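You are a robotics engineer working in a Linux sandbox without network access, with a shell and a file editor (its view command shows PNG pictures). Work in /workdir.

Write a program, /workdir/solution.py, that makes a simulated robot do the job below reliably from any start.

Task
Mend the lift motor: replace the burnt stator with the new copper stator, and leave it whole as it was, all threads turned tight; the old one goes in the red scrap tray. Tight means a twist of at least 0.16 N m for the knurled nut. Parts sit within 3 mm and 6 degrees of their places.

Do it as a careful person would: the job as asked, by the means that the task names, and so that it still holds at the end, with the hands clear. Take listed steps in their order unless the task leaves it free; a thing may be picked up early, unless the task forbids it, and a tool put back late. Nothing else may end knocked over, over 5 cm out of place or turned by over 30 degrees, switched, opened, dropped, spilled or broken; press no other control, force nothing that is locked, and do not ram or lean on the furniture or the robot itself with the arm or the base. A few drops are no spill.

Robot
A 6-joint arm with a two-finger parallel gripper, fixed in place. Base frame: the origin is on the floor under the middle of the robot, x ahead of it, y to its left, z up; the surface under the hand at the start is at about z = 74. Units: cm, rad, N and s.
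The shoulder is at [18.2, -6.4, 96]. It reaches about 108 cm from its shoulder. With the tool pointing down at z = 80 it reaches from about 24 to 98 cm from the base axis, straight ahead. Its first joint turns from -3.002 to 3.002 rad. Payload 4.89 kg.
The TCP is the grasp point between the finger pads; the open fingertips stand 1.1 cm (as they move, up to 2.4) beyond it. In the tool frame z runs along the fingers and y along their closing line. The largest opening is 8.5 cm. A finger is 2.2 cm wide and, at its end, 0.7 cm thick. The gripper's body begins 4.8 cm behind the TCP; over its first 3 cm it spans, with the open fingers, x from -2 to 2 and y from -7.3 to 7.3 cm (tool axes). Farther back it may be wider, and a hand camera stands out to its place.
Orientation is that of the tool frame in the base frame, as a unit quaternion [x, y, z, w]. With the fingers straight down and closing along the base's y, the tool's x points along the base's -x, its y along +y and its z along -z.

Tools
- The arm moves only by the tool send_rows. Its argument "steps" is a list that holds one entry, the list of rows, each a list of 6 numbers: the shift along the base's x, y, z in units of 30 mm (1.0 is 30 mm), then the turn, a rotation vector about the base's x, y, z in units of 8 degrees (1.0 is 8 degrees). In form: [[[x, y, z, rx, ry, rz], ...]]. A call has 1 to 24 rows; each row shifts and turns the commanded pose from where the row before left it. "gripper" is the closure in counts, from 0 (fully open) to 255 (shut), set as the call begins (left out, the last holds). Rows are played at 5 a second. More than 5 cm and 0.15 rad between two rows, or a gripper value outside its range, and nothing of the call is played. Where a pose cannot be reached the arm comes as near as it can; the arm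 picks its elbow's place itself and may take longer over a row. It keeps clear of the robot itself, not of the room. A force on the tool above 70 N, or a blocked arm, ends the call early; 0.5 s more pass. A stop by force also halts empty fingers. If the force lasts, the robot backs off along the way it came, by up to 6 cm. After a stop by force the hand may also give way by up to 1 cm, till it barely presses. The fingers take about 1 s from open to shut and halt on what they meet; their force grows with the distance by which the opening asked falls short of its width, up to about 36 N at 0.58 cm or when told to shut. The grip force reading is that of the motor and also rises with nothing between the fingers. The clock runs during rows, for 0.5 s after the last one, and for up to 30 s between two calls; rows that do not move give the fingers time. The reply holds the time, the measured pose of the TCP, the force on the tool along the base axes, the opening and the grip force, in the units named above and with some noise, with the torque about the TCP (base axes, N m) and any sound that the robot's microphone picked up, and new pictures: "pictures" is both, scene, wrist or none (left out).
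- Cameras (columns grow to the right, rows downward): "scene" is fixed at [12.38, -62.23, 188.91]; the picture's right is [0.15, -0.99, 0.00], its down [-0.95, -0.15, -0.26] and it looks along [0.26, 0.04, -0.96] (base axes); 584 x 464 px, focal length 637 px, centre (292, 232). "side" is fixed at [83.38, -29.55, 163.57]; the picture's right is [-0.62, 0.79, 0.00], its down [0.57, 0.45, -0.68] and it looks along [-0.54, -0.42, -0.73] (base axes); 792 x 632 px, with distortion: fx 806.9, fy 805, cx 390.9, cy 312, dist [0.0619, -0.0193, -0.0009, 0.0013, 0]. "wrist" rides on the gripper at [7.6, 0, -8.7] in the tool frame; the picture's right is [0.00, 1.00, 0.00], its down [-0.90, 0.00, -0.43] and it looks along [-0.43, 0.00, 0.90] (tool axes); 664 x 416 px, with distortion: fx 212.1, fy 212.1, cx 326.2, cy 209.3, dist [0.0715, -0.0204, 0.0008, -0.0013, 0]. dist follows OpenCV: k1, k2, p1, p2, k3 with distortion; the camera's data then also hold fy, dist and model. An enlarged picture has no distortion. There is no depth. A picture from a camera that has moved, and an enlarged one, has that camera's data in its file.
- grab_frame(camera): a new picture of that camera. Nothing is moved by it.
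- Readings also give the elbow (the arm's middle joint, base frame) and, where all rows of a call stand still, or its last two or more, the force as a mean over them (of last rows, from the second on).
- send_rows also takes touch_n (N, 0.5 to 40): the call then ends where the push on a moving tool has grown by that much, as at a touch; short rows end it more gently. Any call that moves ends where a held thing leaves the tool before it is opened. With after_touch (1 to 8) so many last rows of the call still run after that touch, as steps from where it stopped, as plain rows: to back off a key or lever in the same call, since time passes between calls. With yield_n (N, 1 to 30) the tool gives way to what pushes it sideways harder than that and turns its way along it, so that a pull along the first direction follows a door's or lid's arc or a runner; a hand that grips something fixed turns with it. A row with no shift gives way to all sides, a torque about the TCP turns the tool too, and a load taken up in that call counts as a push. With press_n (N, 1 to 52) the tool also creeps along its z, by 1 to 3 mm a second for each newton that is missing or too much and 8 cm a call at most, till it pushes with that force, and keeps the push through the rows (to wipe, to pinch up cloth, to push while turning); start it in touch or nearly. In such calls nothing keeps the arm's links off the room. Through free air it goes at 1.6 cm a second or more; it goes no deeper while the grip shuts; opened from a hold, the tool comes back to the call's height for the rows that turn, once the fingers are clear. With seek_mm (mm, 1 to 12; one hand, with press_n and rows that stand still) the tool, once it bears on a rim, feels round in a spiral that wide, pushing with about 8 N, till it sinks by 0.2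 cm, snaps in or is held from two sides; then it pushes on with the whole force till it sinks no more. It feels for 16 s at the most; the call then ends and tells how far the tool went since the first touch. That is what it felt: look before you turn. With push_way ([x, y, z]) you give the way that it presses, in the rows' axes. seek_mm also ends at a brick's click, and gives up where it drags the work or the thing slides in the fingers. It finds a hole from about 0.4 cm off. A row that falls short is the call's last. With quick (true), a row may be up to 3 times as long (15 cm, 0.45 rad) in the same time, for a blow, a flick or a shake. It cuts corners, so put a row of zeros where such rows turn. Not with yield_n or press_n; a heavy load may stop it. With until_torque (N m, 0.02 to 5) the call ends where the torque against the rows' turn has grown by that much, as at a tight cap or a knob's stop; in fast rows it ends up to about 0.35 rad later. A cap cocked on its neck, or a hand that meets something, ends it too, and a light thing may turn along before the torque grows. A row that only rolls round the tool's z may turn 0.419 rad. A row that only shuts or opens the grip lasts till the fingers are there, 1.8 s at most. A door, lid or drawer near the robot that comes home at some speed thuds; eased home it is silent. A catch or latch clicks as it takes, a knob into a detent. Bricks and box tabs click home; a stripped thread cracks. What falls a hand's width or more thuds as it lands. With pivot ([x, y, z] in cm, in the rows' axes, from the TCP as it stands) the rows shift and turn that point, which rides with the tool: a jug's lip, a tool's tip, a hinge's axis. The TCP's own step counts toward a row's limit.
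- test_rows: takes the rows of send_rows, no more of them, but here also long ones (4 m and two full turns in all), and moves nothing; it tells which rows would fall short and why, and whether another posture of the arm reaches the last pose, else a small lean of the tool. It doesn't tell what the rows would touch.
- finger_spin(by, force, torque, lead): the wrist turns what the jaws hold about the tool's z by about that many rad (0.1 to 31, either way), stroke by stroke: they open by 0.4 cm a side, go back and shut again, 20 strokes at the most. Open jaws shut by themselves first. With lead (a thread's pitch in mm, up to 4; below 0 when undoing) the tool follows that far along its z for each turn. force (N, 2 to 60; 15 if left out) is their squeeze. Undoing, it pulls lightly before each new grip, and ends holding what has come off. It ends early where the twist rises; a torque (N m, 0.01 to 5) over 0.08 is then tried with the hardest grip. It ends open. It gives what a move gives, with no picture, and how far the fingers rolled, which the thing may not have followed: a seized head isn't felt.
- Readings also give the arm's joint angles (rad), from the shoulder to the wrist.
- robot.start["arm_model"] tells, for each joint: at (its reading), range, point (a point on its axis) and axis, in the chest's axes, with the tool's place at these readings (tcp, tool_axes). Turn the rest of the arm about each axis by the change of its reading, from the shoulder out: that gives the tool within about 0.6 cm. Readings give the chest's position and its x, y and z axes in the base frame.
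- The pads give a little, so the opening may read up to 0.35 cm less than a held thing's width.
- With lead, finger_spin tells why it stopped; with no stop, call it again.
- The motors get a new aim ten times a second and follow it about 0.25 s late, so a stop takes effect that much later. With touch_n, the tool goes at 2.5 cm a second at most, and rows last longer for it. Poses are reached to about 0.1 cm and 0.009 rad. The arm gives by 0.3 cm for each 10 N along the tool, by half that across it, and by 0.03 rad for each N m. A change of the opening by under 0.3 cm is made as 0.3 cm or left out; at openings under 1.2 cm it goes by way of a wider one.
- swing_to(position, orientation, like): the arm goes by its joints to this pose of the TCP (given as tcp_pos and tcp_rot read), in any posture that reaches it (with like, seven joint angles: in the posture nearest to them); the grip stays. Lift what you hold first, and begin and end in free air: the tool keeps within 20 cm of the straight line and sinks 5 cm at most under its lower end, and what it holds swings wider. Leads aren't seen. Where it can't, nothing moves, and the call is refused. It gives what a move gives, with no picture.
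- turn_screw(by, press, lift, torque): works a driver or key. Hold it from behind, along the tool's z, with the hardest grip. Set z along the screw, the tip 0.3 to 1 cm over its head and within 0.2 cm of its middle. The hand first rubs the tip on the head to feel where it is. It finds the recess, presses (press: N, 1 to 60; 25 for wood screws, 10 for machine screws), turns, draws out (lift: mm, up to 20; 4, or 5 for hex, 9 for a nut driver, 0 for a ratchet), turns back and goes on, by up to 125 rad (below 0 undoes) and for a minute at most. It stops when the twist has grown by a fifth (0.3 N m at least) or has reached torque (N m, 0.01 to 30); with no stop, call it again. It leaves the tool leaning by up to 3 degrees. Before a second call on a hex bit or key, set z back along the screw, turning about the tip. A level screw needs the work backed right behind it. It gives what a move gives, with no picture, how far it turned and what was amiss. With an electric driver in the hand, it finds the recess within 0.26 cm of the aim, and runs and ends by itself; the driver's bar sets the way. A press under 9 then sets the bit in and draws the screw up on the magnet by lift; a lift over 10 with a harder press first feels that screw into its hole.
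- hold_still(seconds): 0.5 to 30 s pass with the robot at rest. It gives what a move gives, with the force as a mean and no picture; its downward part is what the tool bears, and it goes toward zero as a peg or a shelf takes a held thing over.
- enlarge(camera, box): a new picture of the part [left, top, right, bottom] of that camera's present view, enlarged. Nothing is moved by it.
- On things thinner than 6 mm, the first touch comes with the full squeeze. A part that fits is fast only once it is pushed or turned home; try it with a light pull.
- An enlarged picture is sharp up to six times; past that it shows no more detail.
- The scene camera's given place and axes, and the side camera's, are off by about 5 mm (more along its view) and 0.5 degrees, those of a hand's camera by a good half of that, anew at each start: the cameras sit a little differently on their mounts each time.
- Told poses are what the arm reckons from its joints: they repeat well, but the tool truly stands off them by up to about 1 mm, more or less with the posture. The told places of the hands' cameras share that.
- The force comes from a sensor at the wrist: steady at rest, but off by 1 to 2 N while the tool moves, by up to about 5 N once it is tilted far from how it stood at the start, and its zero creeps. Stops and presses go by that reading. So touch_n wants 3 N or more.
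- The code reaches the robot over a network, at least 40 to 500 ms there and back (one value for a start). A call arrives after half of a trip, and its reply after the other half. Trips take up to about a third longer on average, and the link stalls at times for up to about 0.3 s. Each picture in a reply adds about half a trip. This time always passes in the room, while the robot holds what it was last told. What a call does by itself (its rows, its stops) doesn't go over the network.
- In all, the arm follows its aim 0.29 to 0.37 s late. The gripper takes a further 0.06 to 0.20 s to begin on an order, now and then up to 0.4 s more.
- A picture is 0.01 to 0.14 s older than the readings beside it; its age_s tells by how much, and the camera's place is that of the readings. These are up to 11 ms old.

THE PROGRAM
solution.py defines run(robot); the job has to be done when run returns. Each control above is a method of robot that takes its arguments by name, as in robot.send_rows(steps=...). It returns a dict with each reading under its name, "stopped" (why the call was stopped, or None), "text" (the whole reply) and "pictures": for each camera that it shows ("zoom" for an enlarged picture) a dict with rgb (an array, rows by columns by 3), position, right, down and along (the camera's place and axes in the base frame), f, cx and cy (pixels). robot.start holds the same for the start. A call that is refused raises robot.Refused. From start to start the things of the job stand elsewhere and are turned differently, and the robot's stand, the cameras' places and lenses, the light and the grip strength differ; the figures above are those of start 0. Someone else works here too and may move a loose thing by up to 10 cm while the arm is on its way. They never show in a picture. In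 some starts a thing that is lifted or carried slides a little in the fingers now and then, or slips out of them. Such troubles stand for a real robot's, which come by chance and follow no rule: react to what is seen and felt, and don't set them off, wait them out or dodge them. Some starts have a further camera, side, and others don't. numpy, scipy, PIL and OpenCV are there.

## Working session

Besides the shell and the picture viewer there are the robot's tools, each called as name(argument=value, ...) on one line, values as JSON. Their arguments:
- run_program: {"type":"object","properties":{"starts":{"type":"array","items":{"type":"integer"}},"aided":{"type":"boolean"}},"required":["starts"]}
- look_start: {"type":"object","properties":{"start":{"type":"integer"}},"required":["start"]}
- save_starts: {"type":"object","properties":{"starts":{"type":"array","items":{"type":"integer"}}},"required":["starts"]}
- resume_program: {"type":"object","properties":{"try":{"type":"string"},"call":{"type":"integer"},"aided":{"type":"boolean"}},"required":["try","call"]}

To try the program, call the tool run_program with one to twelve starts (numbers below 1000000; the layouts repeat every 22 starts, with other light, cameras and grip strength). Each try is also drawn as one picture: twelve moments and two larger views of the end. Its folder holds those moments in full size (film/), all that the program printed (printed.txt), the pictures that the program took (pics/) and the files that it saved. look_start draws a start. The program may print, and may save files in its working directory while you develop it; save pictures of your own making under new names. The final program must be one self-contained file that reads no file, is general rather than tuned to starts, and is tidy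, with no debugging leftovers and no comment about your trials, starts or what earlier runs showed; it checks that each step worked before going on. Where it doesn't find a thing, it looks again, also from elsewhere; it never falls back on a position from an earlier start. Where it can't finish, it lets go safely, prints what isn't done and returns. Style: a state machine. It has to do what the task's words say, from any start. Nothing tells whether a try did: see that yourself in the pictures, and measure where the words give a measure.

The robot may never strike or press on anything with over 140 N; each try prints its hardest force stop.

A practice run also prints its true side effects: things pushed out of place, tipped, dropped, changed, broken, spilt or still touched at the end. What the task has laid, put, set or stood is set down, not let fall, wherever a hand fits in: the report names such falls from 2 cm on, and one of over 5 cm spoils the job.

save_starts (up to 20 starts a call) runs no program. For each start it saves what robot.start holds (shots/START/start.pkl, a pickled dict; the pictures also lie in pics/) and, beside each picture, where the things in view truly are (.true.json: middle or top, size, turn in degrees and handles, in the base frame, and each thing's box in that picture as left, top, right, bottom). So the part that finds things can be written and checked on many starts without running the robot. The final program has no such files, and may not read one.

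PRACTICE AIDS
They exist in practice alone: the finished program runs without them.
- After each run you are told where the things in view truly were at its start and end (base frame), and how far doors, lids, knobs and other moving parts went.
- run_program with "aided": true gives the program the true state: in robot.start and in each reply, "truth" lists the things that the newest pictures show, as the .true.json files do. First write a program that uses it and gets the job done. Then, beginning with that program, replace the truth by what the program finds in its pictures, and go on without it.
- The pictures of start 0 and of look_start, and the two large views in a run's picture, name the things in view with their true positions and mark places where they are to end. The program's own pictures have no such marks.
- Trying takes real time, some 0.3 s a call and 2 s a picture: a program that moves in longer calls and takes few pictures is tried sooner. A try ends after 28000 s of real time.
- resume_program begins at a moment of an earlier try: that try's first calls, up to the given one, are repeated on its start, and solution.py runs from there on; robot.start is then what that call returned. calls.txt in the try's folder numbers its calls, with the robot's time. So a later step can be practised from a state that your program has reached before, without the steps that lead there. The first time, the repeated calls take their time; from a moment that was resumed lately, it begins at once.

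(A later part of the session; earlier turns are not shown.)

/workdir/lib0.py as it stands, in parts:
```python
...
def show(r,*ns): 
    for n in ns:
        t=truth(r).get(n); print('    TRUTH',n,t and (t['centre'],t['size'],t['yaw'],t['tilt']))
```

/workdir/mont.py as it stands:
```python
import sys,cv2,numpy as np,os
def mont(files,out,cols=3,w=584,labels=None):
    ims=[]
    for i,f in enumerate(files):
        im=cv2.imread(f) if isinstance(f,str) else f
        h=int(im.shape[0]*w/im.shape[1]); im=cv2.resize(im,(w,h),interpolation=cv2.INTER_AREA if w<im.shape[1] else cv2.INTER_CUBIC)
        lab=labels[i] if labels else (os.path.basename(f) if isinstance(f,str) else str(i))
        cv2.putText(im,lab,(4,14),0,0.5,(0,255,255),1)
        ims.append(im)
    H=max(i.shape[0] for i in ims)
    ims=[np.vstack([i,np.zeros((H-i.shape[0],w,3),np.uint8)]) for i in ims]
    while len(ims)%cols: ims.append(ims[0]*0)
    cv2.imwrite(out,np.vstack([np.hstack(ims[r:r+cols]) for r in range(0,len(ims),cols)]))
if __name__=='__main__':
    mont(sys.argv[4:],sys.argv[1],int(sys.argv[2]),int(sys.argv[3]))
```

```bash
cd /workdir; cat > src/view.py <<'E'
class View:
    """A picture with its camera; `fix` corrects the told mounting (shift, turn; camera axes)."""

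    def __init__(self, picture, fix=None):
        self.picture = picture
        self.rgb = np.ascontiguousarray(picture["rgb"])
        told = Rot.from_matrix([picture["right"], picture["down"], picture["along"]]).as_matrix()
        fix = np.zeros(6) if fix is None else fix
        self.origin = np.asarray(picture["position"], float) + fix[:3] @ told
        self.axes = Rot.from_rotvec(fix[3:]).as_matrix() @ told
        self.focal = np.array([picture["f"], picture.get("fy", picture["f"])], float)
        self.centre = np.array([picture["cx"], picture["cy"]], float) - 0.5
        self.dist = picture.get("dist")

    def project(self, points):
        """Pixels of base-frame points; far outside the picture for points it cannot show."""
        d = (np.asarray(points, float) - self.origin) @ self.axes.T
        xy = d[..., :2] / np.maximum(d[..., 2:], 1e-3)
        if self.dist is not None:
            k1, k2, p1, p2, k3 = self.dist
            x, y = xy[..., 0], xy[..., 1]
            r2 = np.minimum(x * x + y * y, 3.2)
            gain = 1 + r2 * (k1 + r2 * (k2 + r2 * k3))
            xy = np.stack([x * gain + 2 * p1 * x * y + p2 * (r2 + 2 * x * x),
                           y * gain + 2 * p2 * x * y + p1 * (r2 + 2 * y * y)], -1)
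        return np.clip(xy * self.focal + self.centre, -9999, 9999)

    def sample(self, pixels, blur=0.0):
        """Colours at a 2-D array of pixels, and which of them lie inside the picture."""
        image = self.rgb.astype(np.float32)
        if blur > 0.3:
            image = cv2.GaussianBlur(image, (0, 0), blur)
        pixels = pixels.astype(np.float32)
        inside = ((pixels >= 0) & (pixels <= np.array(image.shape[1::-1]) - 1)).all(-1)
        return cv2.remap(image, pixels, None, cv2.INTER_LINEAR, borderMode=cv2.BORDER_REPLICATE), inside

    def scale(self, point):
        """Pixels per cm at a point."""
        return self.focal[0] / max((np.asarray(point) - self.origin) @ self.axes[2], 1e-3)

    def plan(self, middle, half, cell):
        """The level plane through `middle` as seen from straight above: rows along y, columns along x."""
        n = round(half / cell)
        steps = np.arange(-n, n + 1) * cell
        x, y = np.meshgrid(middle[0] + steps, middle[1] + steps)
        pixels = self.project(np.dstack([x, y, np.full_like(x, middle[2])]))
        return self.sample(pixels, 0.4 * cell * self.scale(middle))
E
cat > dev.py <<'E'
import math,pickle,glob,json,numpy as np,cv2
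from scipy.spatial.transform import Rotation as Rot
from scipy.optimize import least_squares
from mont import mont
exec(open('src/view.py').read())
def load(run):
    L=pickle.load(open(f'runs/{run}/log.pkl','rb')); out=[]; last=None
    for e in L:
        if 'tcp_pos' in e['r']: last=e['r']
        if 'png' in e:
            p=dict(list(e['pics'].values())[0]); p['rgb']=cv2.imdecode(e['png'],1)[...,::-1].copy()
            out.append(dict(tag=e['tag'],pic=p,truth={t['name']:t for t in e['r'].get('truth',[])},state=last,n=e['n'],run=run))
    return out
RUNS=[f'011_start{s}' for s in (1,3,4,8,11,16,18,19)]
def u8(im): return np.clip(im,0,255).astype(np.uint8)[...,::-1].copy()
E
python3 - <<'E'
from dev import *
ims=[];lab=[]
for name,half,dz in (('knurled nut',2.2,0),('lift propeller',2.2,0),('motor bell',3.5,-0.6),('copper stator',3,0)):
  for kind in ('look','held'):
    for run in RUNS[:8]:
        D=[d for d in load(run) if d['tag']==kind+' '+name]
        d=D[-1]; t=d['truth'][name]; c=np.array(t['centre'])+[0,0,t['size'][2]/2+dz]
        im,_=View(d['pic']).plan(c,half,half/110); ims.append(u8(im)); lab.append(run[9:])
mont(ims,'m.png',8,221,lab)
E
```

```text
(no output)
```

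View /workdir/m.png

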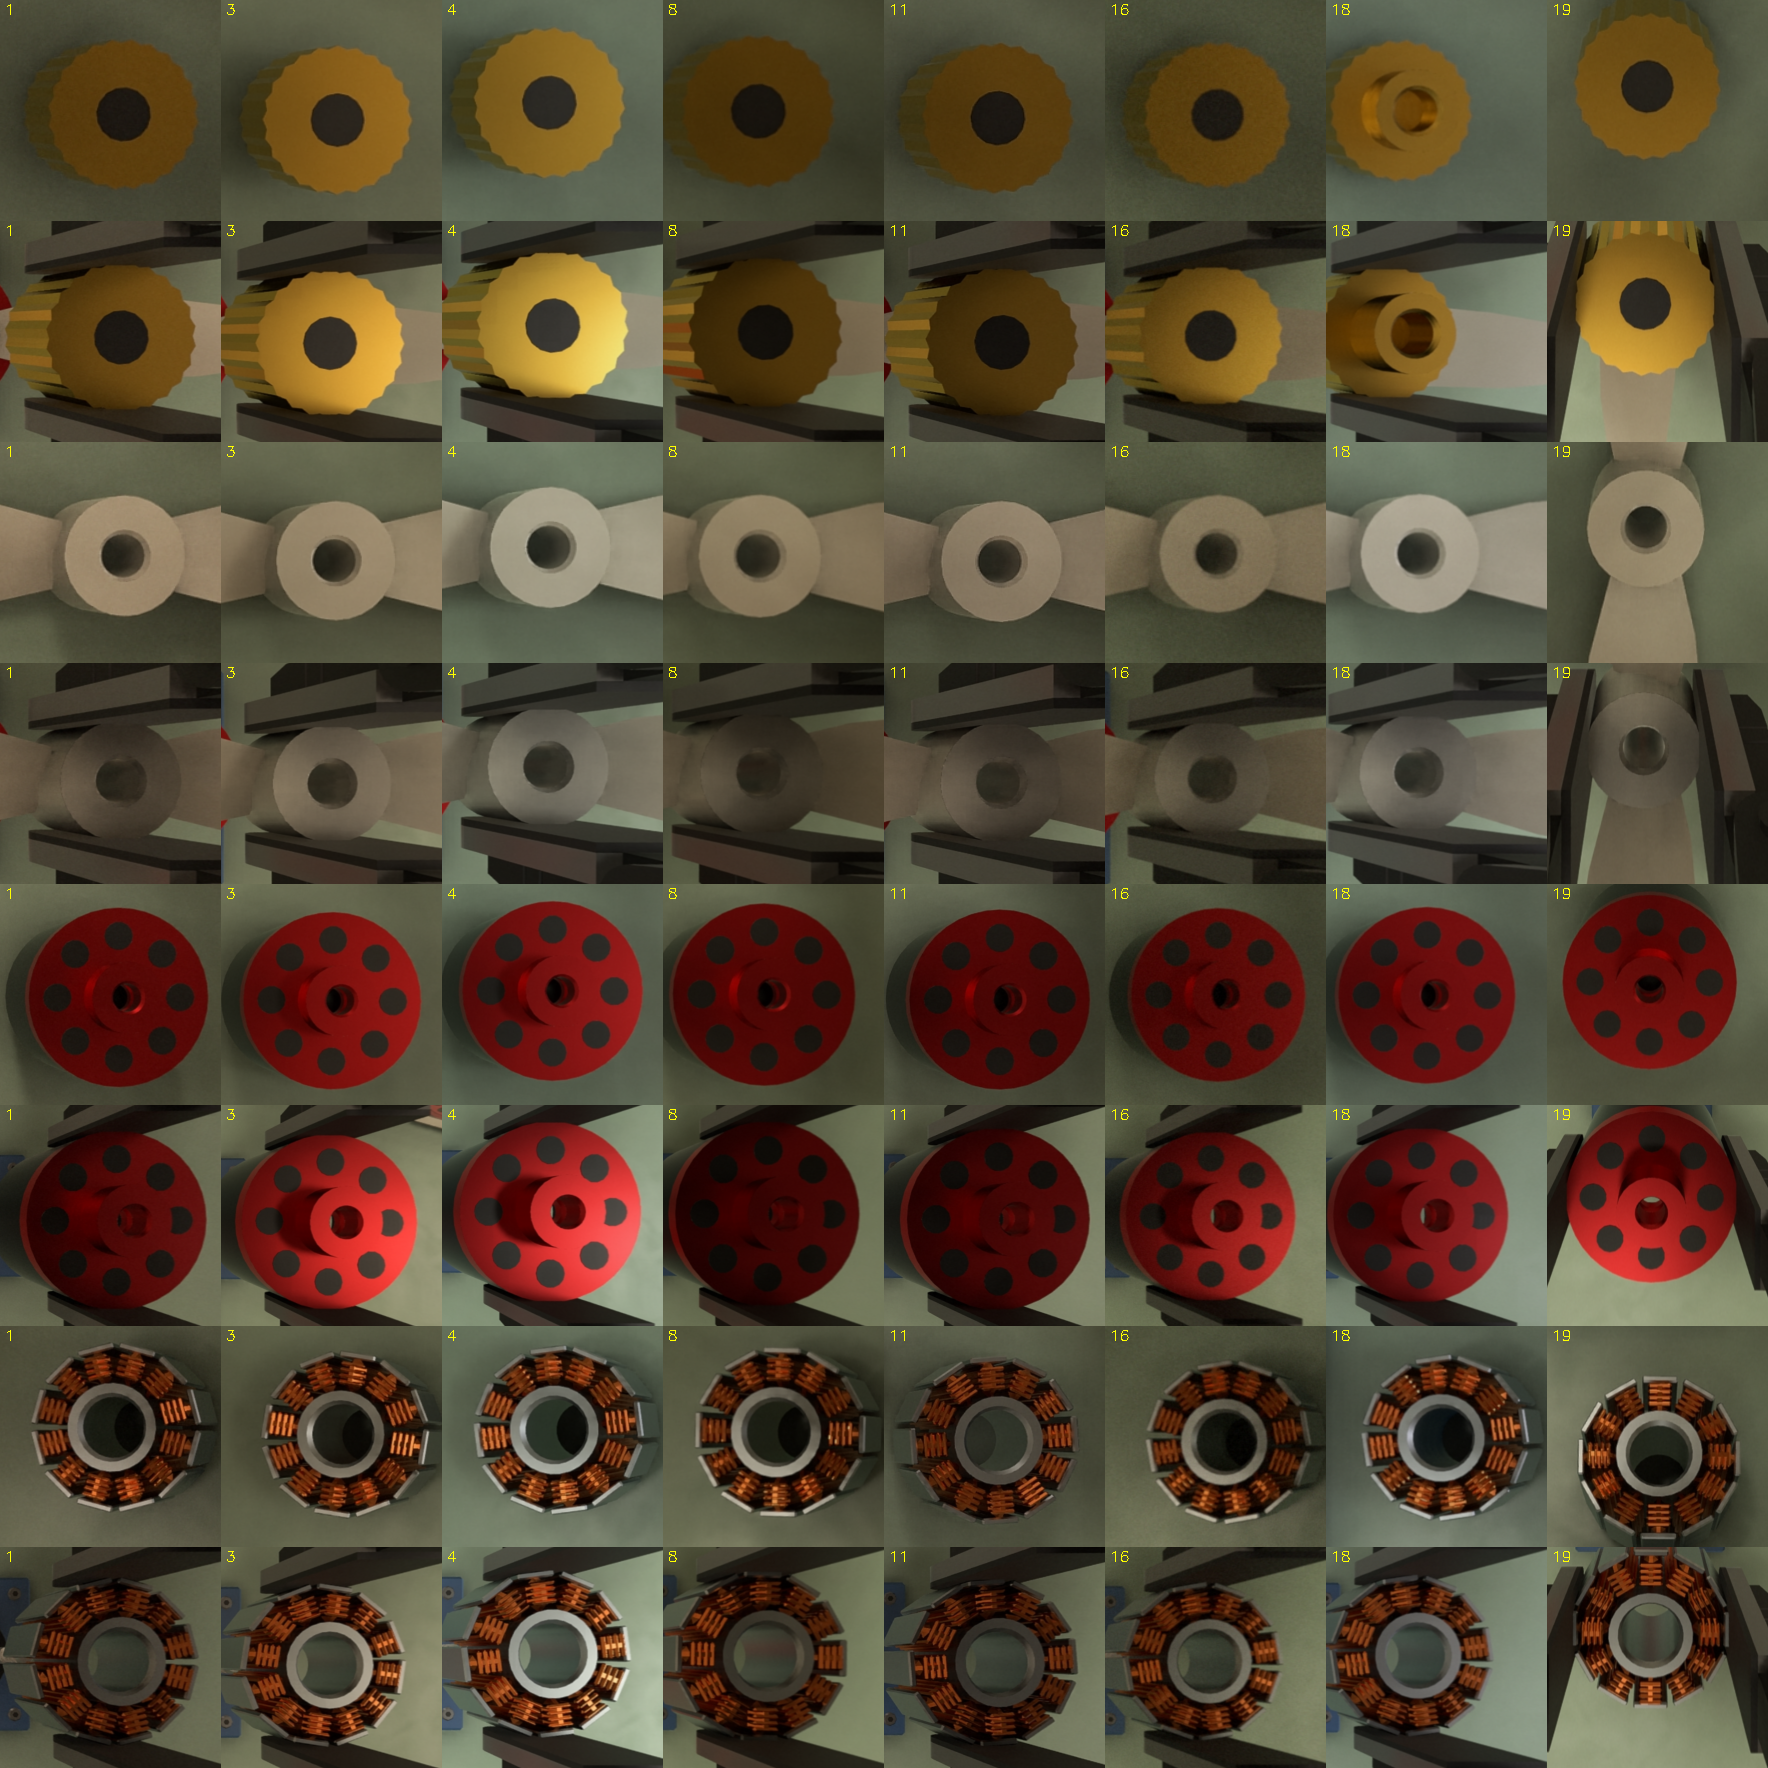

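```bash
cd /workdir; cat > src/fit.py <<'E'
def tone(rgb, mix):
    """A mix of the logarithms of red, green and blue: unchanged by the strength of the light."""
    return np.log(np.maximum(rgb, 0) + 6.0) @ np.asarray(mix, np.float32)


def ring_points(ring, count):
    """Points of a ring in its part's axes, and the outward directions at them."""
    angle = (np.arange(count) + 0.5) * TURN / count
    out = np.stack([np.cos(angle), np.sin(angle), np.zeros(count)], 1)
    return np.array([ring.x, ring.y, ring.z]) + ring.radius * out, out


def rough_centre(view, rings, guess, radius):
    """Where, within `radius` of the guess and at its height, the rings round the axis show best."""
    cell, total = 0.04, 0.0
    rings = [ring for ring in rings if ring.x == ring.y == 0]
    margin = round(max(ring.radius for ring in rings) / cell) + 4
    for ring in rings:
        image, inside = view.plan(np.add(guess, [0, 0, ring.z]), round(radius / cell + margin) * cell, cell)
        level = cv2.GaussianBlur(tone(image, ring.mix), (0, 0), 1.2)
        gy, gx = np.gradient(level)
        weight = inside / (np.hypot(gx, gy) + ring.step / 8)
        y, x = np.mgrid[-margin:margin + 1, -margin:margin + 1] * cell
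        r = np.hypot(x, y) + 1e-9
        band = np.exp(-0.5 * ((r - ring.radius) / (1.2 * cell)) ** 2)
        band /= band.sum()
        total = total + sum(cv2.filter2D((g * weight).astype(np.float32), -1, band * axis / r)
                            for g, axis in ((gx, x), (gy, y)))
    total = total[margin:-margin, margin:-margin]
    row, column = np.unravel_index(np.argmax(total), total.shape)
    return np.add(guess, [(column - len(total) // 2) * cell, (row - len(total) // 2) * cell, 0])


def find_edges(view, ring, centre, turn, span):
    """Rays to the edge of a ring, sought within `span` of where it should be; weak edges left out."""
    points, out = ring_points(ring, int(np.clip(ring.radius * 100, 40, 140)))
    along = np.cross([0, 0, 1], out)
    steps = np.linspace(-span - 0.04, span + 0.04, 2 * round((span + 0.04) / 0.008) + 1)
    lines = points[:, None] + steps[None, :, None] * out[:, None]
    profile, seen = 0.0, True
    for side in (-0.02, 0.0, 0.02):
        rgb, inside = view.sample(view.project(centre + (lines + side * along[:, None]) @ turn.T))
        profile, seen = profile + rgb / 3, seen & inside.all(1)
    level = gaussian_filter1d(tone(profile, ring.mix), 1.5, axis=1)
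    rise = level[:, 8:] - level[:, :-8]
    slope = np.gradient(gaussian_filter1d(profile @ np.asarray(ring.mix), 2.0, axis=1), axis=1)[:, 4:-4]
    best = np.argmax(rise * np.exp(-0.5 * (steps[4:-4] / (1.2 * span)) ** 2), 1)
    near = np.abs(np.arange(rise.shape[1]) - best[:, None]) <= 4
    weight = np.maximum(slope, 0) ** 3 * near + 1e-9 * near
    where = weight @ steps[4:-4] / weight.sum(1)
    strong = seen & (rise[np.arange(len(best)), best] > ring.step)
    rays = centre + (points + where[:, None] * out) @ turn.T - view.origin
    return rays[strong], len(points)


def fit_rings(view, rings, centre, spin=0.0, free=False):
    """Fits a part's rings to the picture: its place at a known height, or with `free` its
    height and tilt too. Gives the centre, the direction of the axis and the share of edges met."""
    def pose(v):
        return centre + v[:3], (Rot.from_rotvec([v[3], v[4], 0]) * Rot.from_rotvec([0, 0, spin])).as_matrix()

    def misses(v):
        middle, turn = pose(v)
        eye = (view.origin - middle) @ turn
        parts = []
        for ring, rays in zip(rings, edges):
            rays = rays @ turn
            hits = eye + rays * ((ring.z - eye[2]) / rays[:, 2:])
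            parts.append(np.hypot(hits[:, 0] - ring.x, hits[:, 1] - ring.y) - ring.radius)
        return np.concatenate(parts)

    values = np.zeros(5)
    for span, loose in ((0.16, False), (0.10, free), (0.06, free), (0.04, free)):
        edges, counts = zip(*(find_edges(view, ring, *pose(values), span) for ring in rings))
        if sum(map(len, edges)) < 12:
            return centre, UP, 0.0
        n = 5 if loose else 2
        values[:n] = least_squares(lambda v: np.r_[misses(np.r_[v, values[n:]]), 0.02 * v], values[:n],
                                   loss="cauchy", f_scale=span / 4).x
    middle, turn = pose(values)
    return middle, turn[:, 2], np.sum(np.abs(misses(values)) < 0.035) / sum(counts)


def pattern_spin(view, centre, pattern):
    """Direction of a pattern that repeats round the axis, and how plainly it shows."""
    angle = np.arange(240) * TURN / 240
    radii = np.linspace(*pattern.radii, 8)[:, None]
    points = np.add(centre, np.dstack([radii * np.cos(angle), radii * np.sin(angle), np.zeros((8, 240))]))
    level = tone(view.sample(view.project(points), 1.0)[0], pattern.mix).mean(0)
    level -= level.mean()
    wave = np.mean(level * np.exp(1j * pattern.count * angle))
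    return np.angle(wave) / pattern.count, abs(wave) * math.sqrt(2) / (level.std() + 0.02)
E
cat >> dev.py <<'E'
from collections import namedtuple
from scipy.ndimage import gaussian_filter1d
TURN=2*math.pi; UP=np.array([0,0,1.])
Ring=namedtuple('Ring','radius mix step z x y',defaults=(0,0,0))
Pattern=namedtuple('Pattern','count radii mix')
exec(open('src/fit.py').read())
E
cat > cal1.py <<'E'
from dev import *
NUT=[Ring(0.54,(1,0,-1),0.3),Ring(1.47,(-1,0,1),0.15)]
FIX={}
for run in RUNS:
    D=[d for d in load(run) if d['tag']=='cal']
    top=np.array(D[0]['truth']['knurled nut']['centre'])+[0,0,1.1]
    fix=np.zeros(6); p=top.copy()
    for it in range(2):
        px=[]
        for d in D:
            v=View(d['pic'],fix); c=rough_centre(v,NUT,p,1.5); c,_,q=fit_rings(v,NUT[:1],c); px.append(v.project(c))
        def res(x):
            return np.r_[np.concatenate([(View(d['pic'],x[:6]).project(np.r_[x[6:],85.8])-u)/View(d['pic']).scale(top)/0.01 for d,u in zip(D,px)]),x[:3]/0.3,x[3:6]/0.006]
        s=least_squares(res,np.r_[fix,top[:2]]); fix=s.x[:6]; p=np.r_[s.x[6:],85.8]
    FIX[run]=fix
    print(run,np.round(fix[:3],2),np.round(np.degrees(fix[3:]),2),np.round(p-top,3),np.round(s.fun[:-6],1))
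pickle.dump(FIX,open('fix.pkl','wb'))
# radial profiles
def radius(v,c,ring,span=0.1):
    rays,_=find_edges(v,ring,c,np.eye(3),span); h=v.origin+rays*((c[2]+ring.z-v.origin[2])/rays[:,2:])
    r=np.hypot(h[:,0]-c[0]-ring.x,h[:,1]-c[1]-ring.y); return np.median(r)
for name,dz,rings in (('knurled nut',0,NUT),('lift propeller',0,[Ring(0.5,(1,1,1),0.1),Ring(1.19,(-1,-1,-1),0.1)]),('motor bell',-0.6,[Ring(2.84,(-1,1,0),0.3)]),('copper stator',0,[Ring(1.17,(0,0,-1),0.2)]),('burnt stator',0,[Ring(1.17,(-1,0,0),0.2)])):
    for kind in ('look','held'):
        out=[]
        for run in RUNS:
            d=[d for d in load(run) if d['tag']==kind+' '+name]; d=d[-1] if kind=='look' else d[-3]
            t=d['truth'][name]; c=np.array(t['centre'])+[0,0,t['size'][2]/2+dz]; v=View(d['pic'],FIX[run])
            c1=rough_centre(v,rings,c,1.0); c2,_,q=fit_rings(v,rings,c1); out.append([radius(v,c2,r) for r in rings]+[q,np.linalg.norm(c2-c)])
        print(name,kind); print(np.round(np.array(out).T,3))
E
python3 cal1.py
```

```text
011_start1 [-0.22 -0.14  0.07] [ 0.13 -0.22 -0.15] [ 0.107 -0.079  0.   ] [ 0.6  0.3 -0.3 -0.9 -0.8  0.3  0.4  0.3  0.1 -0. ]
011_start3 [-0.1   0.03 -0.2 ] [-0.02  0.11  0.03] [0.135 0.098 0.   ] [ 0.1 -0.1 -0.2  0.3  0.3  0.2 -1.  -0.9  0.8  0.5]
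011_start4 [-0.02  0.12  0.1 ] [-0.35  0.04  0.01] [-0.003 -0.137  0.   ] [-0.2 -0.6 -0.2  0.4  0.4  0.2  0.5  0.6 -0.5 -0.7]
011_start8 [0.01 0.14 0.36] [-0.01  0.26  0.14] [-0.118 -0.069  0.   ] [-1.  -0.4  1.   1.7  1.5 -1.1 -1.2  0.5 -0.2 -0.7]
011_start11 [-0.16 -0.13  0.09] [-0.26 -0.33 -0.21] [-0.116  0.075  0.   ] [ 1.  -0.3 -0.9 -0.6 -0.5  1.  -0.4  0.4  0.9 -0.4]
011_start16 [ 0.06  0.26 -0.15] [-0.56  0.06  0.03] [0.149 0.087 0.   ] [ 0.4 -1.  -0.9  0.7  0.6  1.  -1.2 -0.3  1.2 -0.4]
011_start18 [ 0.03  0.25 -0.11] [-0.19  0.08  0.06] [-0.12   0.004  0.   ] [-0.5 -0.3  0.4  0.4  0.4 -0.4  0.3  0.7 -0.6 -0.5]
011_start19 [-0.06  0.42 -0.02] [-0.05  0.23  0.08] [-0.112  0.027  0.   ] [-0.2 -0.6 -0.7  1.1  1.   0.8 -0.  -1.6 -0.   0.4]
knurled nut look
[[0.515 0.52  0.52  0.522 0.52  0.508 0.487 0.512]
 [1.457 1.473 1.468 1.461 1.455 1.442 1.416 1.446]
 [1.    1.    1.    1.    0.995 0.881 0.412 0.933]
 [0.162 0.145 0.196 0.167 0.198 0.166 0.563 0.089]]
knurled nut held
[[0.53  0.529 0.526 0.53  0.529 0.508 0.585 0.521]
 [1.454 1.486 1.473 1.46  1.448 1.437 1.46  1.444]
 [0.887 0.974 0.954 0.969 0.825 0.588 0.345 0.804]
 [0.177 0.161 0.208 0.164 0.195 0.139 0.804 0.123]]
lift propeller look
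[[0.424 0.437 0.427 0.425 0.424 0.417 0.422 0.419]
 [1.194 1.2   1.195 1.201 1.19  1.18  1.196 1.18 ]
 [0.929 0.917 0.876 0.941 0.941 0.899 0.852 0.911]
 [0.201 0.121 0.138 0.108 0.153 0.162 0.126 0.109]]
lift propeller held
[[0.498 0.505 0.507 0.498 0.502 0.478 0.487 0.487]
 [1.193 1.202 1.188 1.198 1.189 1.182 1.196 1.182]
 [0.675 0.899 0.888 0.751 0.746 0.615 0.722 0.692]
 [0.147 0.162 0.128 0.149 0.119 0.162 0.112 0.154]]
motor bell look
[[2.827 2.85  2.834 2.839 2.827 2.793 2.832 2.802]
 [1.    1.    1.    1.    1.    0.75  1.    0.607]
 [0.151 0.078 0.143 0.167 0.11  0.119 0.102 0.172]]
motor bell held
[[2.828 2.854 2.834 2.837 2.813 2.815 2.839 2.826]
 [0.857 0.771 0.957 1.    0.621 0.671 1.    0.6  ]
 [0.131 0.154 0.144 0.18  0.147 0.125 0.087 0.148]]
copper stator look
[[1.198 1.202 1.198 1.209 1.191 1.184 1.206 1.185]
 [0.598 0.547 0.598 0.607 0.675 0.966 0.641 0.949]
 [0.17  0.246 0.181 0.076 0.127 0.196 0.068 0.1  ]]
copper stator held
[[1.197 1.207 1.197 1.207 1.187 1.167 1.202 1.177]
 [0.624 0.513 0.675 0.53  0.915 1.    0.607 1.   ]
 [0.211 0.141 0.116 0.103 0.192 0.212 0.054 0.106]]
burnt stator look
[[1.193 1.197 1.193 1.193 1.188 1.184 1.193 1.183]
 [0.598 0.573 0.598 0.573 0.675 0.88  0.59  0.838]
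 [0.113 0.102 0.15  0.178 0.148 0.153 0.168 0.133]]
burnt stator held
[[1.189 1.199 1.191 1.192 1.184 1.168 1.198 1.174]
 [0.812 0.581 0.684 0.667 0.863 0.889 0.598 0.88 ]
 [0.099 0.143 0.099 0.191 0.157 0.118 0.156 0.098]]
```

```bash
cd /workdir; python3 - <<'E'
s=open('src/view.py').read()
s=s.replace("np.zeros(6) if","np.zeros(7) if").replace("from_rotvec(fix[3:])","from_rotvec(fix[3:6])").replace('picture["f"])], float)','picture["f"])], float) * (1 + fix[6])')
s=s.replace("corrects the told mounting (shift, turn; camera axes)","corrects what is told of it: shift, turn (camera axes), focal length")
open('src/view.py','w').write(s)
E
cat > cal2.py <<'E'
from dev import *
NUT=[Ring(0.525,(1,0,-1),0.3),Ring(1.46,(-1,0,1),0.15)]
FIX={}
for run in RUNS:
    D=[d for d in load(run) if d['tag']=='cal']
    top=np.array(D[0]['truth']['knurled nut']['centre'])+[0,0,1.1]
    fix=np.zeros(7); p=top.copy()
    for it in range(2):
        px=[]
        for d in D:
            v=View(d['pic'],fix); c=rough_centre(v,NUT,p,1.5); c,_,q=fit_rings(v,NUT[:1],c); px.append(v.project(c))
        def res(x):
            return np.r_[np.concatenate([(View(d['pic'],x[:7]).project(np.r_[x[7:],85.8])-u)/View(d['pic']).scale(top)/0.01 for d,u in zip(D,px)]),x[:3]/0.3,x[3:6]/0.006,(x[6]-{'16':-.013,'19':-.011,'t3':.005,'11':-.003}.get(run[-2:],0))/0.001]
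        s=least_squares(res,np.r_[fix,top[:2]]); fix=s.x[:7]; p=np.r_[s.x[7:],85.8]
    FIX[run]=fix
pickle.dump(FIX,open('fix.pkl','wb'))
def holes(R,r): return [Ring(r,(1,-1,0),0.3,0,R*math.cos(k*TURN/8),R*math.sin(k*TURN/8)) for k in range(8)]
BELLP=Pattern(8,(1.7,2.2),(-1,1,0))
for run in RUNS[:3]:
    d=[d for d in load(run) if d['tag']=='look motor bell'][-1]; v=View(d['pic'],FIX[run]); c=np.array(d['truth']['motor bell']['centre'])+[0,0,1.1]
    rim=[Ring(2.835,(-1,1,0),0.3)]; c,_,_=fit_rings(v,rim,rough_centre(v,rim,c,1)); sp,st=pattern_spin(v,c,BELLP); o=[]
    for h in holes(1.95,0.43):
        T=Rot.from_rotvec([0,0,sp]).as_matrix(); cc=c+T@[h.x,h.y,0]; r0=[Ring(0.43,h.mix,0.3)]; c2,_,_=fit_rings(v,r0,cc)
        rays,_=find_edges(v,r0[0],c2,np.eye(3),0.08); hh=v.origin+rays*((c[2]-v.origin[2])/rays[:,2:]); o.append([np.linalg.norm(c2-c),np.median(np.linalg.norm(hh-c2,axis=1))])
    print(np.round(np.degrees(sp),1),round(st,2),np.round(np.mean(o,0),3))
SH={'knurled nut':(0,NUT,None),'lift propeller':(0,[Ring(1.195,(-1,-1,-1),0.1)],None),'motor bell':(-0.6,[Ring(2.835,(-1,1,0),0.3)]+holes(1.95,0.43),BELLP),'copper stator':(0,[Ring(1.197,(0,0,-1),0.2)],Pattern(12,(1.55,2.0),(1,0,-1))),'burnt stator':(0,[Ring(1.19,(-1,0,0),0.2)],None)}
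for name,(dz,rings,pat) in SH.items():
    print(name)
    for run in RUNS:
        line=run[9:]
        for d in [d for d in load(run) if d['tag']=='held '+name][-3:]:
            t=d['truth'][name]; c=np.array(t['centre'])+[0,0,t['size'][2]/2+dz]; v=View(d['pic'],FIX[run])
            c1=rough_centre(v,rings,c,1.0); sp,st=pattern_spin(v,c1,pat) if pat else (0,0); c2,ax,q=fit_rings(v,rings,c1,sp,True)
            R=Rot.from_quat(d['state']['tcp_rot']).inv(); rel=R.apply(c2-d['state']['tcp_pos']); ax=np.degrees(R.apply(ax))
            line+=' | %5.2f %5.2f %5.2f t%4.1f %4.1f q%.2f'%(*rel,*ax[:2],q)+(' s%3.0f'%((np.degrees(sp)-t['yaw']+180/pat.count)%(360/pat.count)-180/pat.count) if pat else '')
        print(line)
E
python3 cal2.py
```

```text
-0.2 0.93 [1.94 0.44]
0.8 0.93 [1.952 0.442]
0.2 0.93 [1.949 0.44 ]
knurled nut
1 | -0.26 -0.04  0.93 t 0.9  0.1 q0.93 | -0.26 -0.06  0.95 t 0.7 -0.0 q0.97 | -0.24 -0.04  0.92 t 0.7  0.1 q0.96
3 | -0.06  0.12  0.69 t 0.2  0.3 q0.99 | -0.04  0.15  0.64 t 0.0  0.4 q0.91 | -0.03  0.09  0.70 t-0.2  0.1 q0.88
4 |  0.09 -0.13  0.82 t 0.2  0.2 q0.94 |  0.07 -0.11  0.78 t 0.2  0.4 q0.86 |  0.06 -0.09  0.81 t 0.1  0.3 q0.84
8 |  0.17 -0.08  0.83 t 0.9 -0.2 q0.97 |  0.18 -0.05  0.86 t 0.9 -0.3 q0.96 |  0.15 -0.05  0.82 t 1.0 -0.2 q0.95
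11 |  0.10  0.06  0.91 t 0.4  0.1 q0.95 |  0.08  0.05  0.91 t 0.7  0.0 q0.96 |  0.06  0.08  0.93 t 0.7 -0.1 q0.96
16 | -0.15  0.05  1.02 t 0.7  0.3 q0.94 | -0.18  0.06  1.06 t 0.2  0.1 q0.89 | -0.22  0.06  1.07 t 0.2  0.3 q0.89
18 |  0.61 -0.08  1.18 t-0.9 -5.7 q0.52 |  0.81 -0.07  0.49 t 0.4 13.1 q0.46 |  0.60  0.12  0.81 t 0.9 -10.4 q0.44
19 | -0.01  0.05  0.89 t 0.8 -0.3 q0.99 | -0.03  0.05  0.90 t 0.6 -0.1 q0.95 |  0.02  0.04  0.91 t 0.8  0.1 q0.92
lift propeller
1 |  0.07  0.07  0.97 t 2.5  0.4 q0.52 |  0.17  0.05  0.95 t 1.8 -0.1 q0.48 |  0.15  0.03  1.07 t-3.6 -2.5 q0.45
3 | -0.10  0.10  1.01 t 0.3  0.0 q0.86 | -0.10  0.13  0.98 t 0.3  0.1 q0.57 | -0.12  0.11  1.03 t 0.3  0.1 q0.79
4 |  0.03 -0.10  1.09 t 0.4 -0.1 q0.87 |  0.01 -0.15  1.07 t 0.2  0.0 q0.63 |  0.02 -0.09  1.11 t 0.4 -0.0 q0.76
8 |  0.48 -0.01  0.53 t-7.4 -4.0 q0.63 |  0.53 -0.15  0.61 t-4.1 -5.7 q0.55 |  0.22 -0.20  1.11 t-0.7 -4.7 q0.50
11 |  0.30  0.15  1.06 t 8.4  1.6 q0.55 |  0.47  0.14  0.86 t 2.0 -0.0 q0.50 |  0.54  0.14  0.76 t 0.9  9.2 q0.50
16 | -0.28  0.06  1.29 t 0.5  0.0 q0.85 | -0.28  0.04  1.26 t 0.2  0.3 q0.58 | -0.33  0.06  1.42 t 0.6  0.1 q0.73
18 |  0.07  0.02  1.07 t 0.7  0.2 q0.67 |  0.47  0.12  0.78 t10.1  8.7 q0.45 |  0.12  0.02  0.84 t-0.6 -0.0 q0.54
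19 | -0.10  0.07  1.22 t 0.4  0.1 q0.85 | -0.11  0.10  1.19 t-0.3  0.0 q0.56 | -0.13  0.05  1.24 t 0.3  0.4 q0.72
motor bell
1 | -0.14 -0.05  0.02 t-0.1  0.0 q0.98 s -0 | -0.14 -0.08  0.01 t 0.1 -0.0 q0.98 s -0 | -0.15 -0.03  0.01 t 0.1 -0.0 q0.98 s -0
3 |  0.02  0.10 -0.08 t 0.0 -0.0 q0.97 s -0 | -0.01  0.11 -0.11 t-0.1  0.0 q0.98 s -0 | -0.00  0.12 -0.08 t-0.0  0.1 q0.98 s -0
4 |  0.12 -0.11 -0.05 t 0.2  0.1 q0.96 s  0 |  0.08 -0.12 -0.06 t 0.1  0.1 q0.98 s  0 |  0.08 -0.10 -0.04 t 0.1  0.1 q0.96 s  0
8 |  0.23 -0.07 -0.16 t-0.3  0.3 q0.98 s  0 |  0.25 -0.05 -0.16 t-0.3  0.2 q0.97 s  0 |  0.25 -0.06 -0.16 t-0.2  0.0 q0.96 s  0
11 |  0.06  0.04  0.04 t 0.1 -0.1 q0.98 s -0 |  0.06  0.02  0.05 t 0.1 -0.2 q0.97 s -0 |  0.05  0.05  0.01 t 0.1 -0.2 q0.97 s -0
16 | -0.27  0.05  0.19 t 0.0 -0.1 q0.97 s -0 | -0.29  0.05  0.18 t-0.2 -0.2 q0.98 s  0 | -0.30  0.05  0.21 t-0.2 -0.1 q0.98 s  0
18 |  0.14  0.00 -0.07 t 0.0  0.2 q0.98 s  0 |  0.14  0.02 -0.03 t-0.4  0.2 q0.98 s  0 |  0.15  0.02 -0.01 t-0.4  0.1 q0.98 s  0
19 | -0.06  0.05  0.05 t 0.3  0.0 q0.98 s  0 | -0.07  0.05  0.08 t 0.0 -0.0 q0.98 s  0 | -0.11 -0.01  0.03 t-0.0  0.1 q0.97 s  0
copper stator
1 |  0.18  0.02  0.60 t-0.5 -0.3 q1.00 s  0 |  0.17  0.04  0.60 t-0.5 -0.4 q0.99 s -0 | -0.10 -0.07  0.55 t-0.3 -0.3 q0.98 s -0
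3 |  0.18 -0.06  0.52 t-0.0  0.0 q0.97 s -0 |  0.16 -0.06  0.48 t-0.1  0.0 q0.98 s  0 | -0.08  0.14  0.45 t 0.1 -0.0 q1.00 s  0
4 |  0.02  0.11  0.57 t-0.2 -0.0 q1.00 s  1 |  0.01  0.10  0.58 t-0.2 -0.0 q0.99 s  1 |  0.02 -0.13  0.53 t-0.0 -0.1 q1.00 s -4
8 | -0.03  0.06  0.47 t 0.2  0.1 q1.00 s  0 |  0.00  0.06  0.51 t 0.2  0.2 q1.00 s  1 |  0.11 -0.05  0.48 t 0.1  0.0 q1.00 s  1
11 |  0.13  0.00  0.62 t-0.0 -0.3 q1.00 s -1 |  0.13  0.04  0.64 t 0.0 -0.3 q1.00 s -1 |  0.16 -0.01  0.66 t-0.0 -0.4 q1.00 s -1
16 |  0.02 -0.03  0.70 t-0.0 -0.0 q1.00 s -0 |  0.04 -0.06  0.75 t-0.2 -0.1 q0.98 s -0 | -0.14  0.06  0.64 t 0.1 -0.0 q0.99 s -1
18 |  0.04 -0.05  0.50 t 0.1  0.0 q1.00 s -0 |  0.03 -0.02  0.47 t 0.0 -0.0 q0.99 s  1 |  0.23  0.01  0.51 t 0.2  0.0 q1.00 s  0
19 | -0.04 -0.04  0.64 t 0.2  0.1 q1.00 s  1 | -0.02 -0.01  0.66 t 0.2  0.1 q1.00 s  1 | -0.14  0.06  0.72 t 0.3  0.3 q1.00 s  0
burnt stator
1 | -0.07 -0.05  0.63 t-0.4 -0.2 q0.89 | -0.06 -0.04  0.59 t-0.3 -0.2 q1.00 | -0.10 -0.07  1.12 t-0.3  0.0 q1.00
3 |  0.06  0.12  0.41 t 0.1  0.2 q0.89 |  0.07  0.10  0.40 t 0.1  0.2 q1.00 |  0.08  0.12  0.41 t 0.1  0.3 q1.00
4 |  0.08 -0.13  0.54 t 0.0 -0.1 q0.89 |  0.09 -0.13  0.55 t 0.2 -0.1 q1.00 |  0.13 -0.11  0.56 t 0.1 -0.1 q1.00
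8 |  0.28 -0.07  0.42 t 0.1  0.1 q0.87 |  0.30 -0.04  0.43 t 0.0 -0.0 q1.00 |  0.28 -0.09  0.39 t 0.1 -0.1 q1.00
11 |  0.20  0.05  0.62 t-0.2 -0.1 q0.89 |  0.18  0.04  0.66 t-0.0 -0.1 q1.00 |  0.15  0.02  0.65 t-0.0 -0.0 q1.00
16 | -0.20  0.06  0.67 t 0.0  0.5 q0.89 | -0.20  0.06  0.74 t 0.1  0.3 q1.00 | -0.22  0.05  0.69 t-0.1  0.3 q1.00
18 |  0.22  0.02  0.51 t 0.1 -0.2 q0.89 |  0.22  0.03  0.52 t 0.1 -0.1 q1.00 |  0.21  0.05  0.52 t 0.1 -0.1 q1.00
19 | -0.05  0.07  0.71 t 0.5  0.2 q0.88 | -0.05  0.09  0.68 t 0.5  0.2 q1.00 | -0.05  0.08  0.76 t 0.5  0.2 q1.00
```

```bash
cd /workdir; cat > col.py <<'E'
from dev import *
def chroma(rgb):
    l=np.log(rgb+6.0); return np.dstack([l[...,0]-l[...,1],l[...,2]-l[...,1]])
ims=[]
for i in range(22):
    s=pickle.load(open(f'shots/{i}/start.pkl','rb'))
    T={t['name']:t for c in s['pictures'] for t in json.load(open(f'shots/{i}/pics/000_{c}.true.json'))['things']}
    line='%2d'%i
    for cam in ('scene','side'):
        v=View(s['pictures'][cam]); rgb=cv2.GaussianBlur(v.rgb.astype(np.float32),(0,0),1); ch=chroma(rgb)
        H,xe,ye=np.histogram2d(ch[...,0].ravel(),ch[...,1].ravel(),bins=[np.arange(-.4,.15,.01),np.arange(-.7,.2,.01)]); H=cv2.GaussianBlur(H,(0,0),2); a,b=np.unravel_index(H.argmax(),H.shape); t=np.array([xe[a],ye[b]])+.005
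        m=np.array(T['knurled nut']['centre']); yaw=np.radians(T['lift propeller']['yaw']); e=np.array([np.cos(yaw),np.sin(yaw),0]); n=np.array([-e[1],e[0],0])
        pts={'blade':m+7*e-[0,0,1.8],'plate':m-4.5*e-1.5*n-[0,0,9.8],'tray':T['red scrap tray']['top'],'nut':m+[0,0,1.1]+e,'card':m+20*n+e*3-[0,0,0]}
        line+=' %s %5.2f %5.2f'%(cam[:2],*t)
        if cam=='scene':
          for k,p in pts.items():
            u=v.project(p).round().astype(int).clip(0,np.array(rgb.shape[1::-1])-1); line+=' %s %5.2f %5.2f'%(k,*(ch[u[1],u[0]]-t))
        d=ch-t
        if i in (3,6,9,17,18,21): ims.append(u8(np.dstack([128+d[...,0]*600,128+0*d[...,0],128+d[...,1]*400])))
    if i%2==0: print(line)
mont(ims,'m.png',4,440)
E
python3 col.py
```

```text
 0 sc  0.06 -0.29 blade  0.13  0.06 plate  0.37  0.16 tray  1.07  0.12 nut  0.37 -0.73 card  0.03  0.16 si -0.04 -0.21
 2 sc  0.03 -0.30 blade  0.13  0.05 plate -0.14  0.42 tray  1.15  0.12 nut  0.18 -0.02 card  0.00  0.25 si -0.07 -0.22
 4 sc -0.04 -0.21 blade  0.13  0.06 plate  0.01  0.24 tray  1.00  0.12 nut  0.28 -0.38 card  0.04  0.21 si -0.02 -0.23
 6 sc -0.04 -0.22 blade  0.13  0.07 plate  0.12  0.08 tray  0.95  0.12 nut  0.32 -0.77 card  0.32  0.07 si -0.00 -0.25
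 8 sc -0.01 -0.27 blade  0.13  0.07 plate -0.15  0.42 tray  1.09  0.12 nut  0.35 -0.70 card  0.14  0.04 si  0.02 -0.24
10 sc -0.01 -0.26 blade  0.12  0.08 plate -0.14  0.41 tray  1.11  0.12 nut  0.34 -0.57 card  0.11  0.09 si -0.05 -0.24
12 sc -0.01 -0.26 blade  0.13  0.07 plate -0.17  0.42 tray  1.16  0.13 nut  0.26 -0.18 card  0.13  0.05 si -0.04 -0.22
14 sc -0.03 -0.24 blade  0.13  0.05 plate -0.15  0.40 tray  1.11  0.11 nut  0.36 -0.70 card  0.14  0.03 si -0.05 -0.24
16 sc -0.07 -0.24 blade  0.15  0.07 plate -0.15  0.44 tray  1.17  0.11 nut  0.41 -0.68 card  0.15  0.04 si -0.07 -0.25
18 sc -0.09 -0.17 blade  0.13  0.07 plate -0.17  0.42 tray  1.09  0.13 nut  0.37 -0.71 card  0.12  0.08 si -0.05 -0.16
20 sc -0.05 -0.22 blade  0.12  0.08 plate -0.14  0.40 tray  1.15  0.11 nut  0.36 -0.74 card -0.19  0.39 si -0.04 -0.24
```

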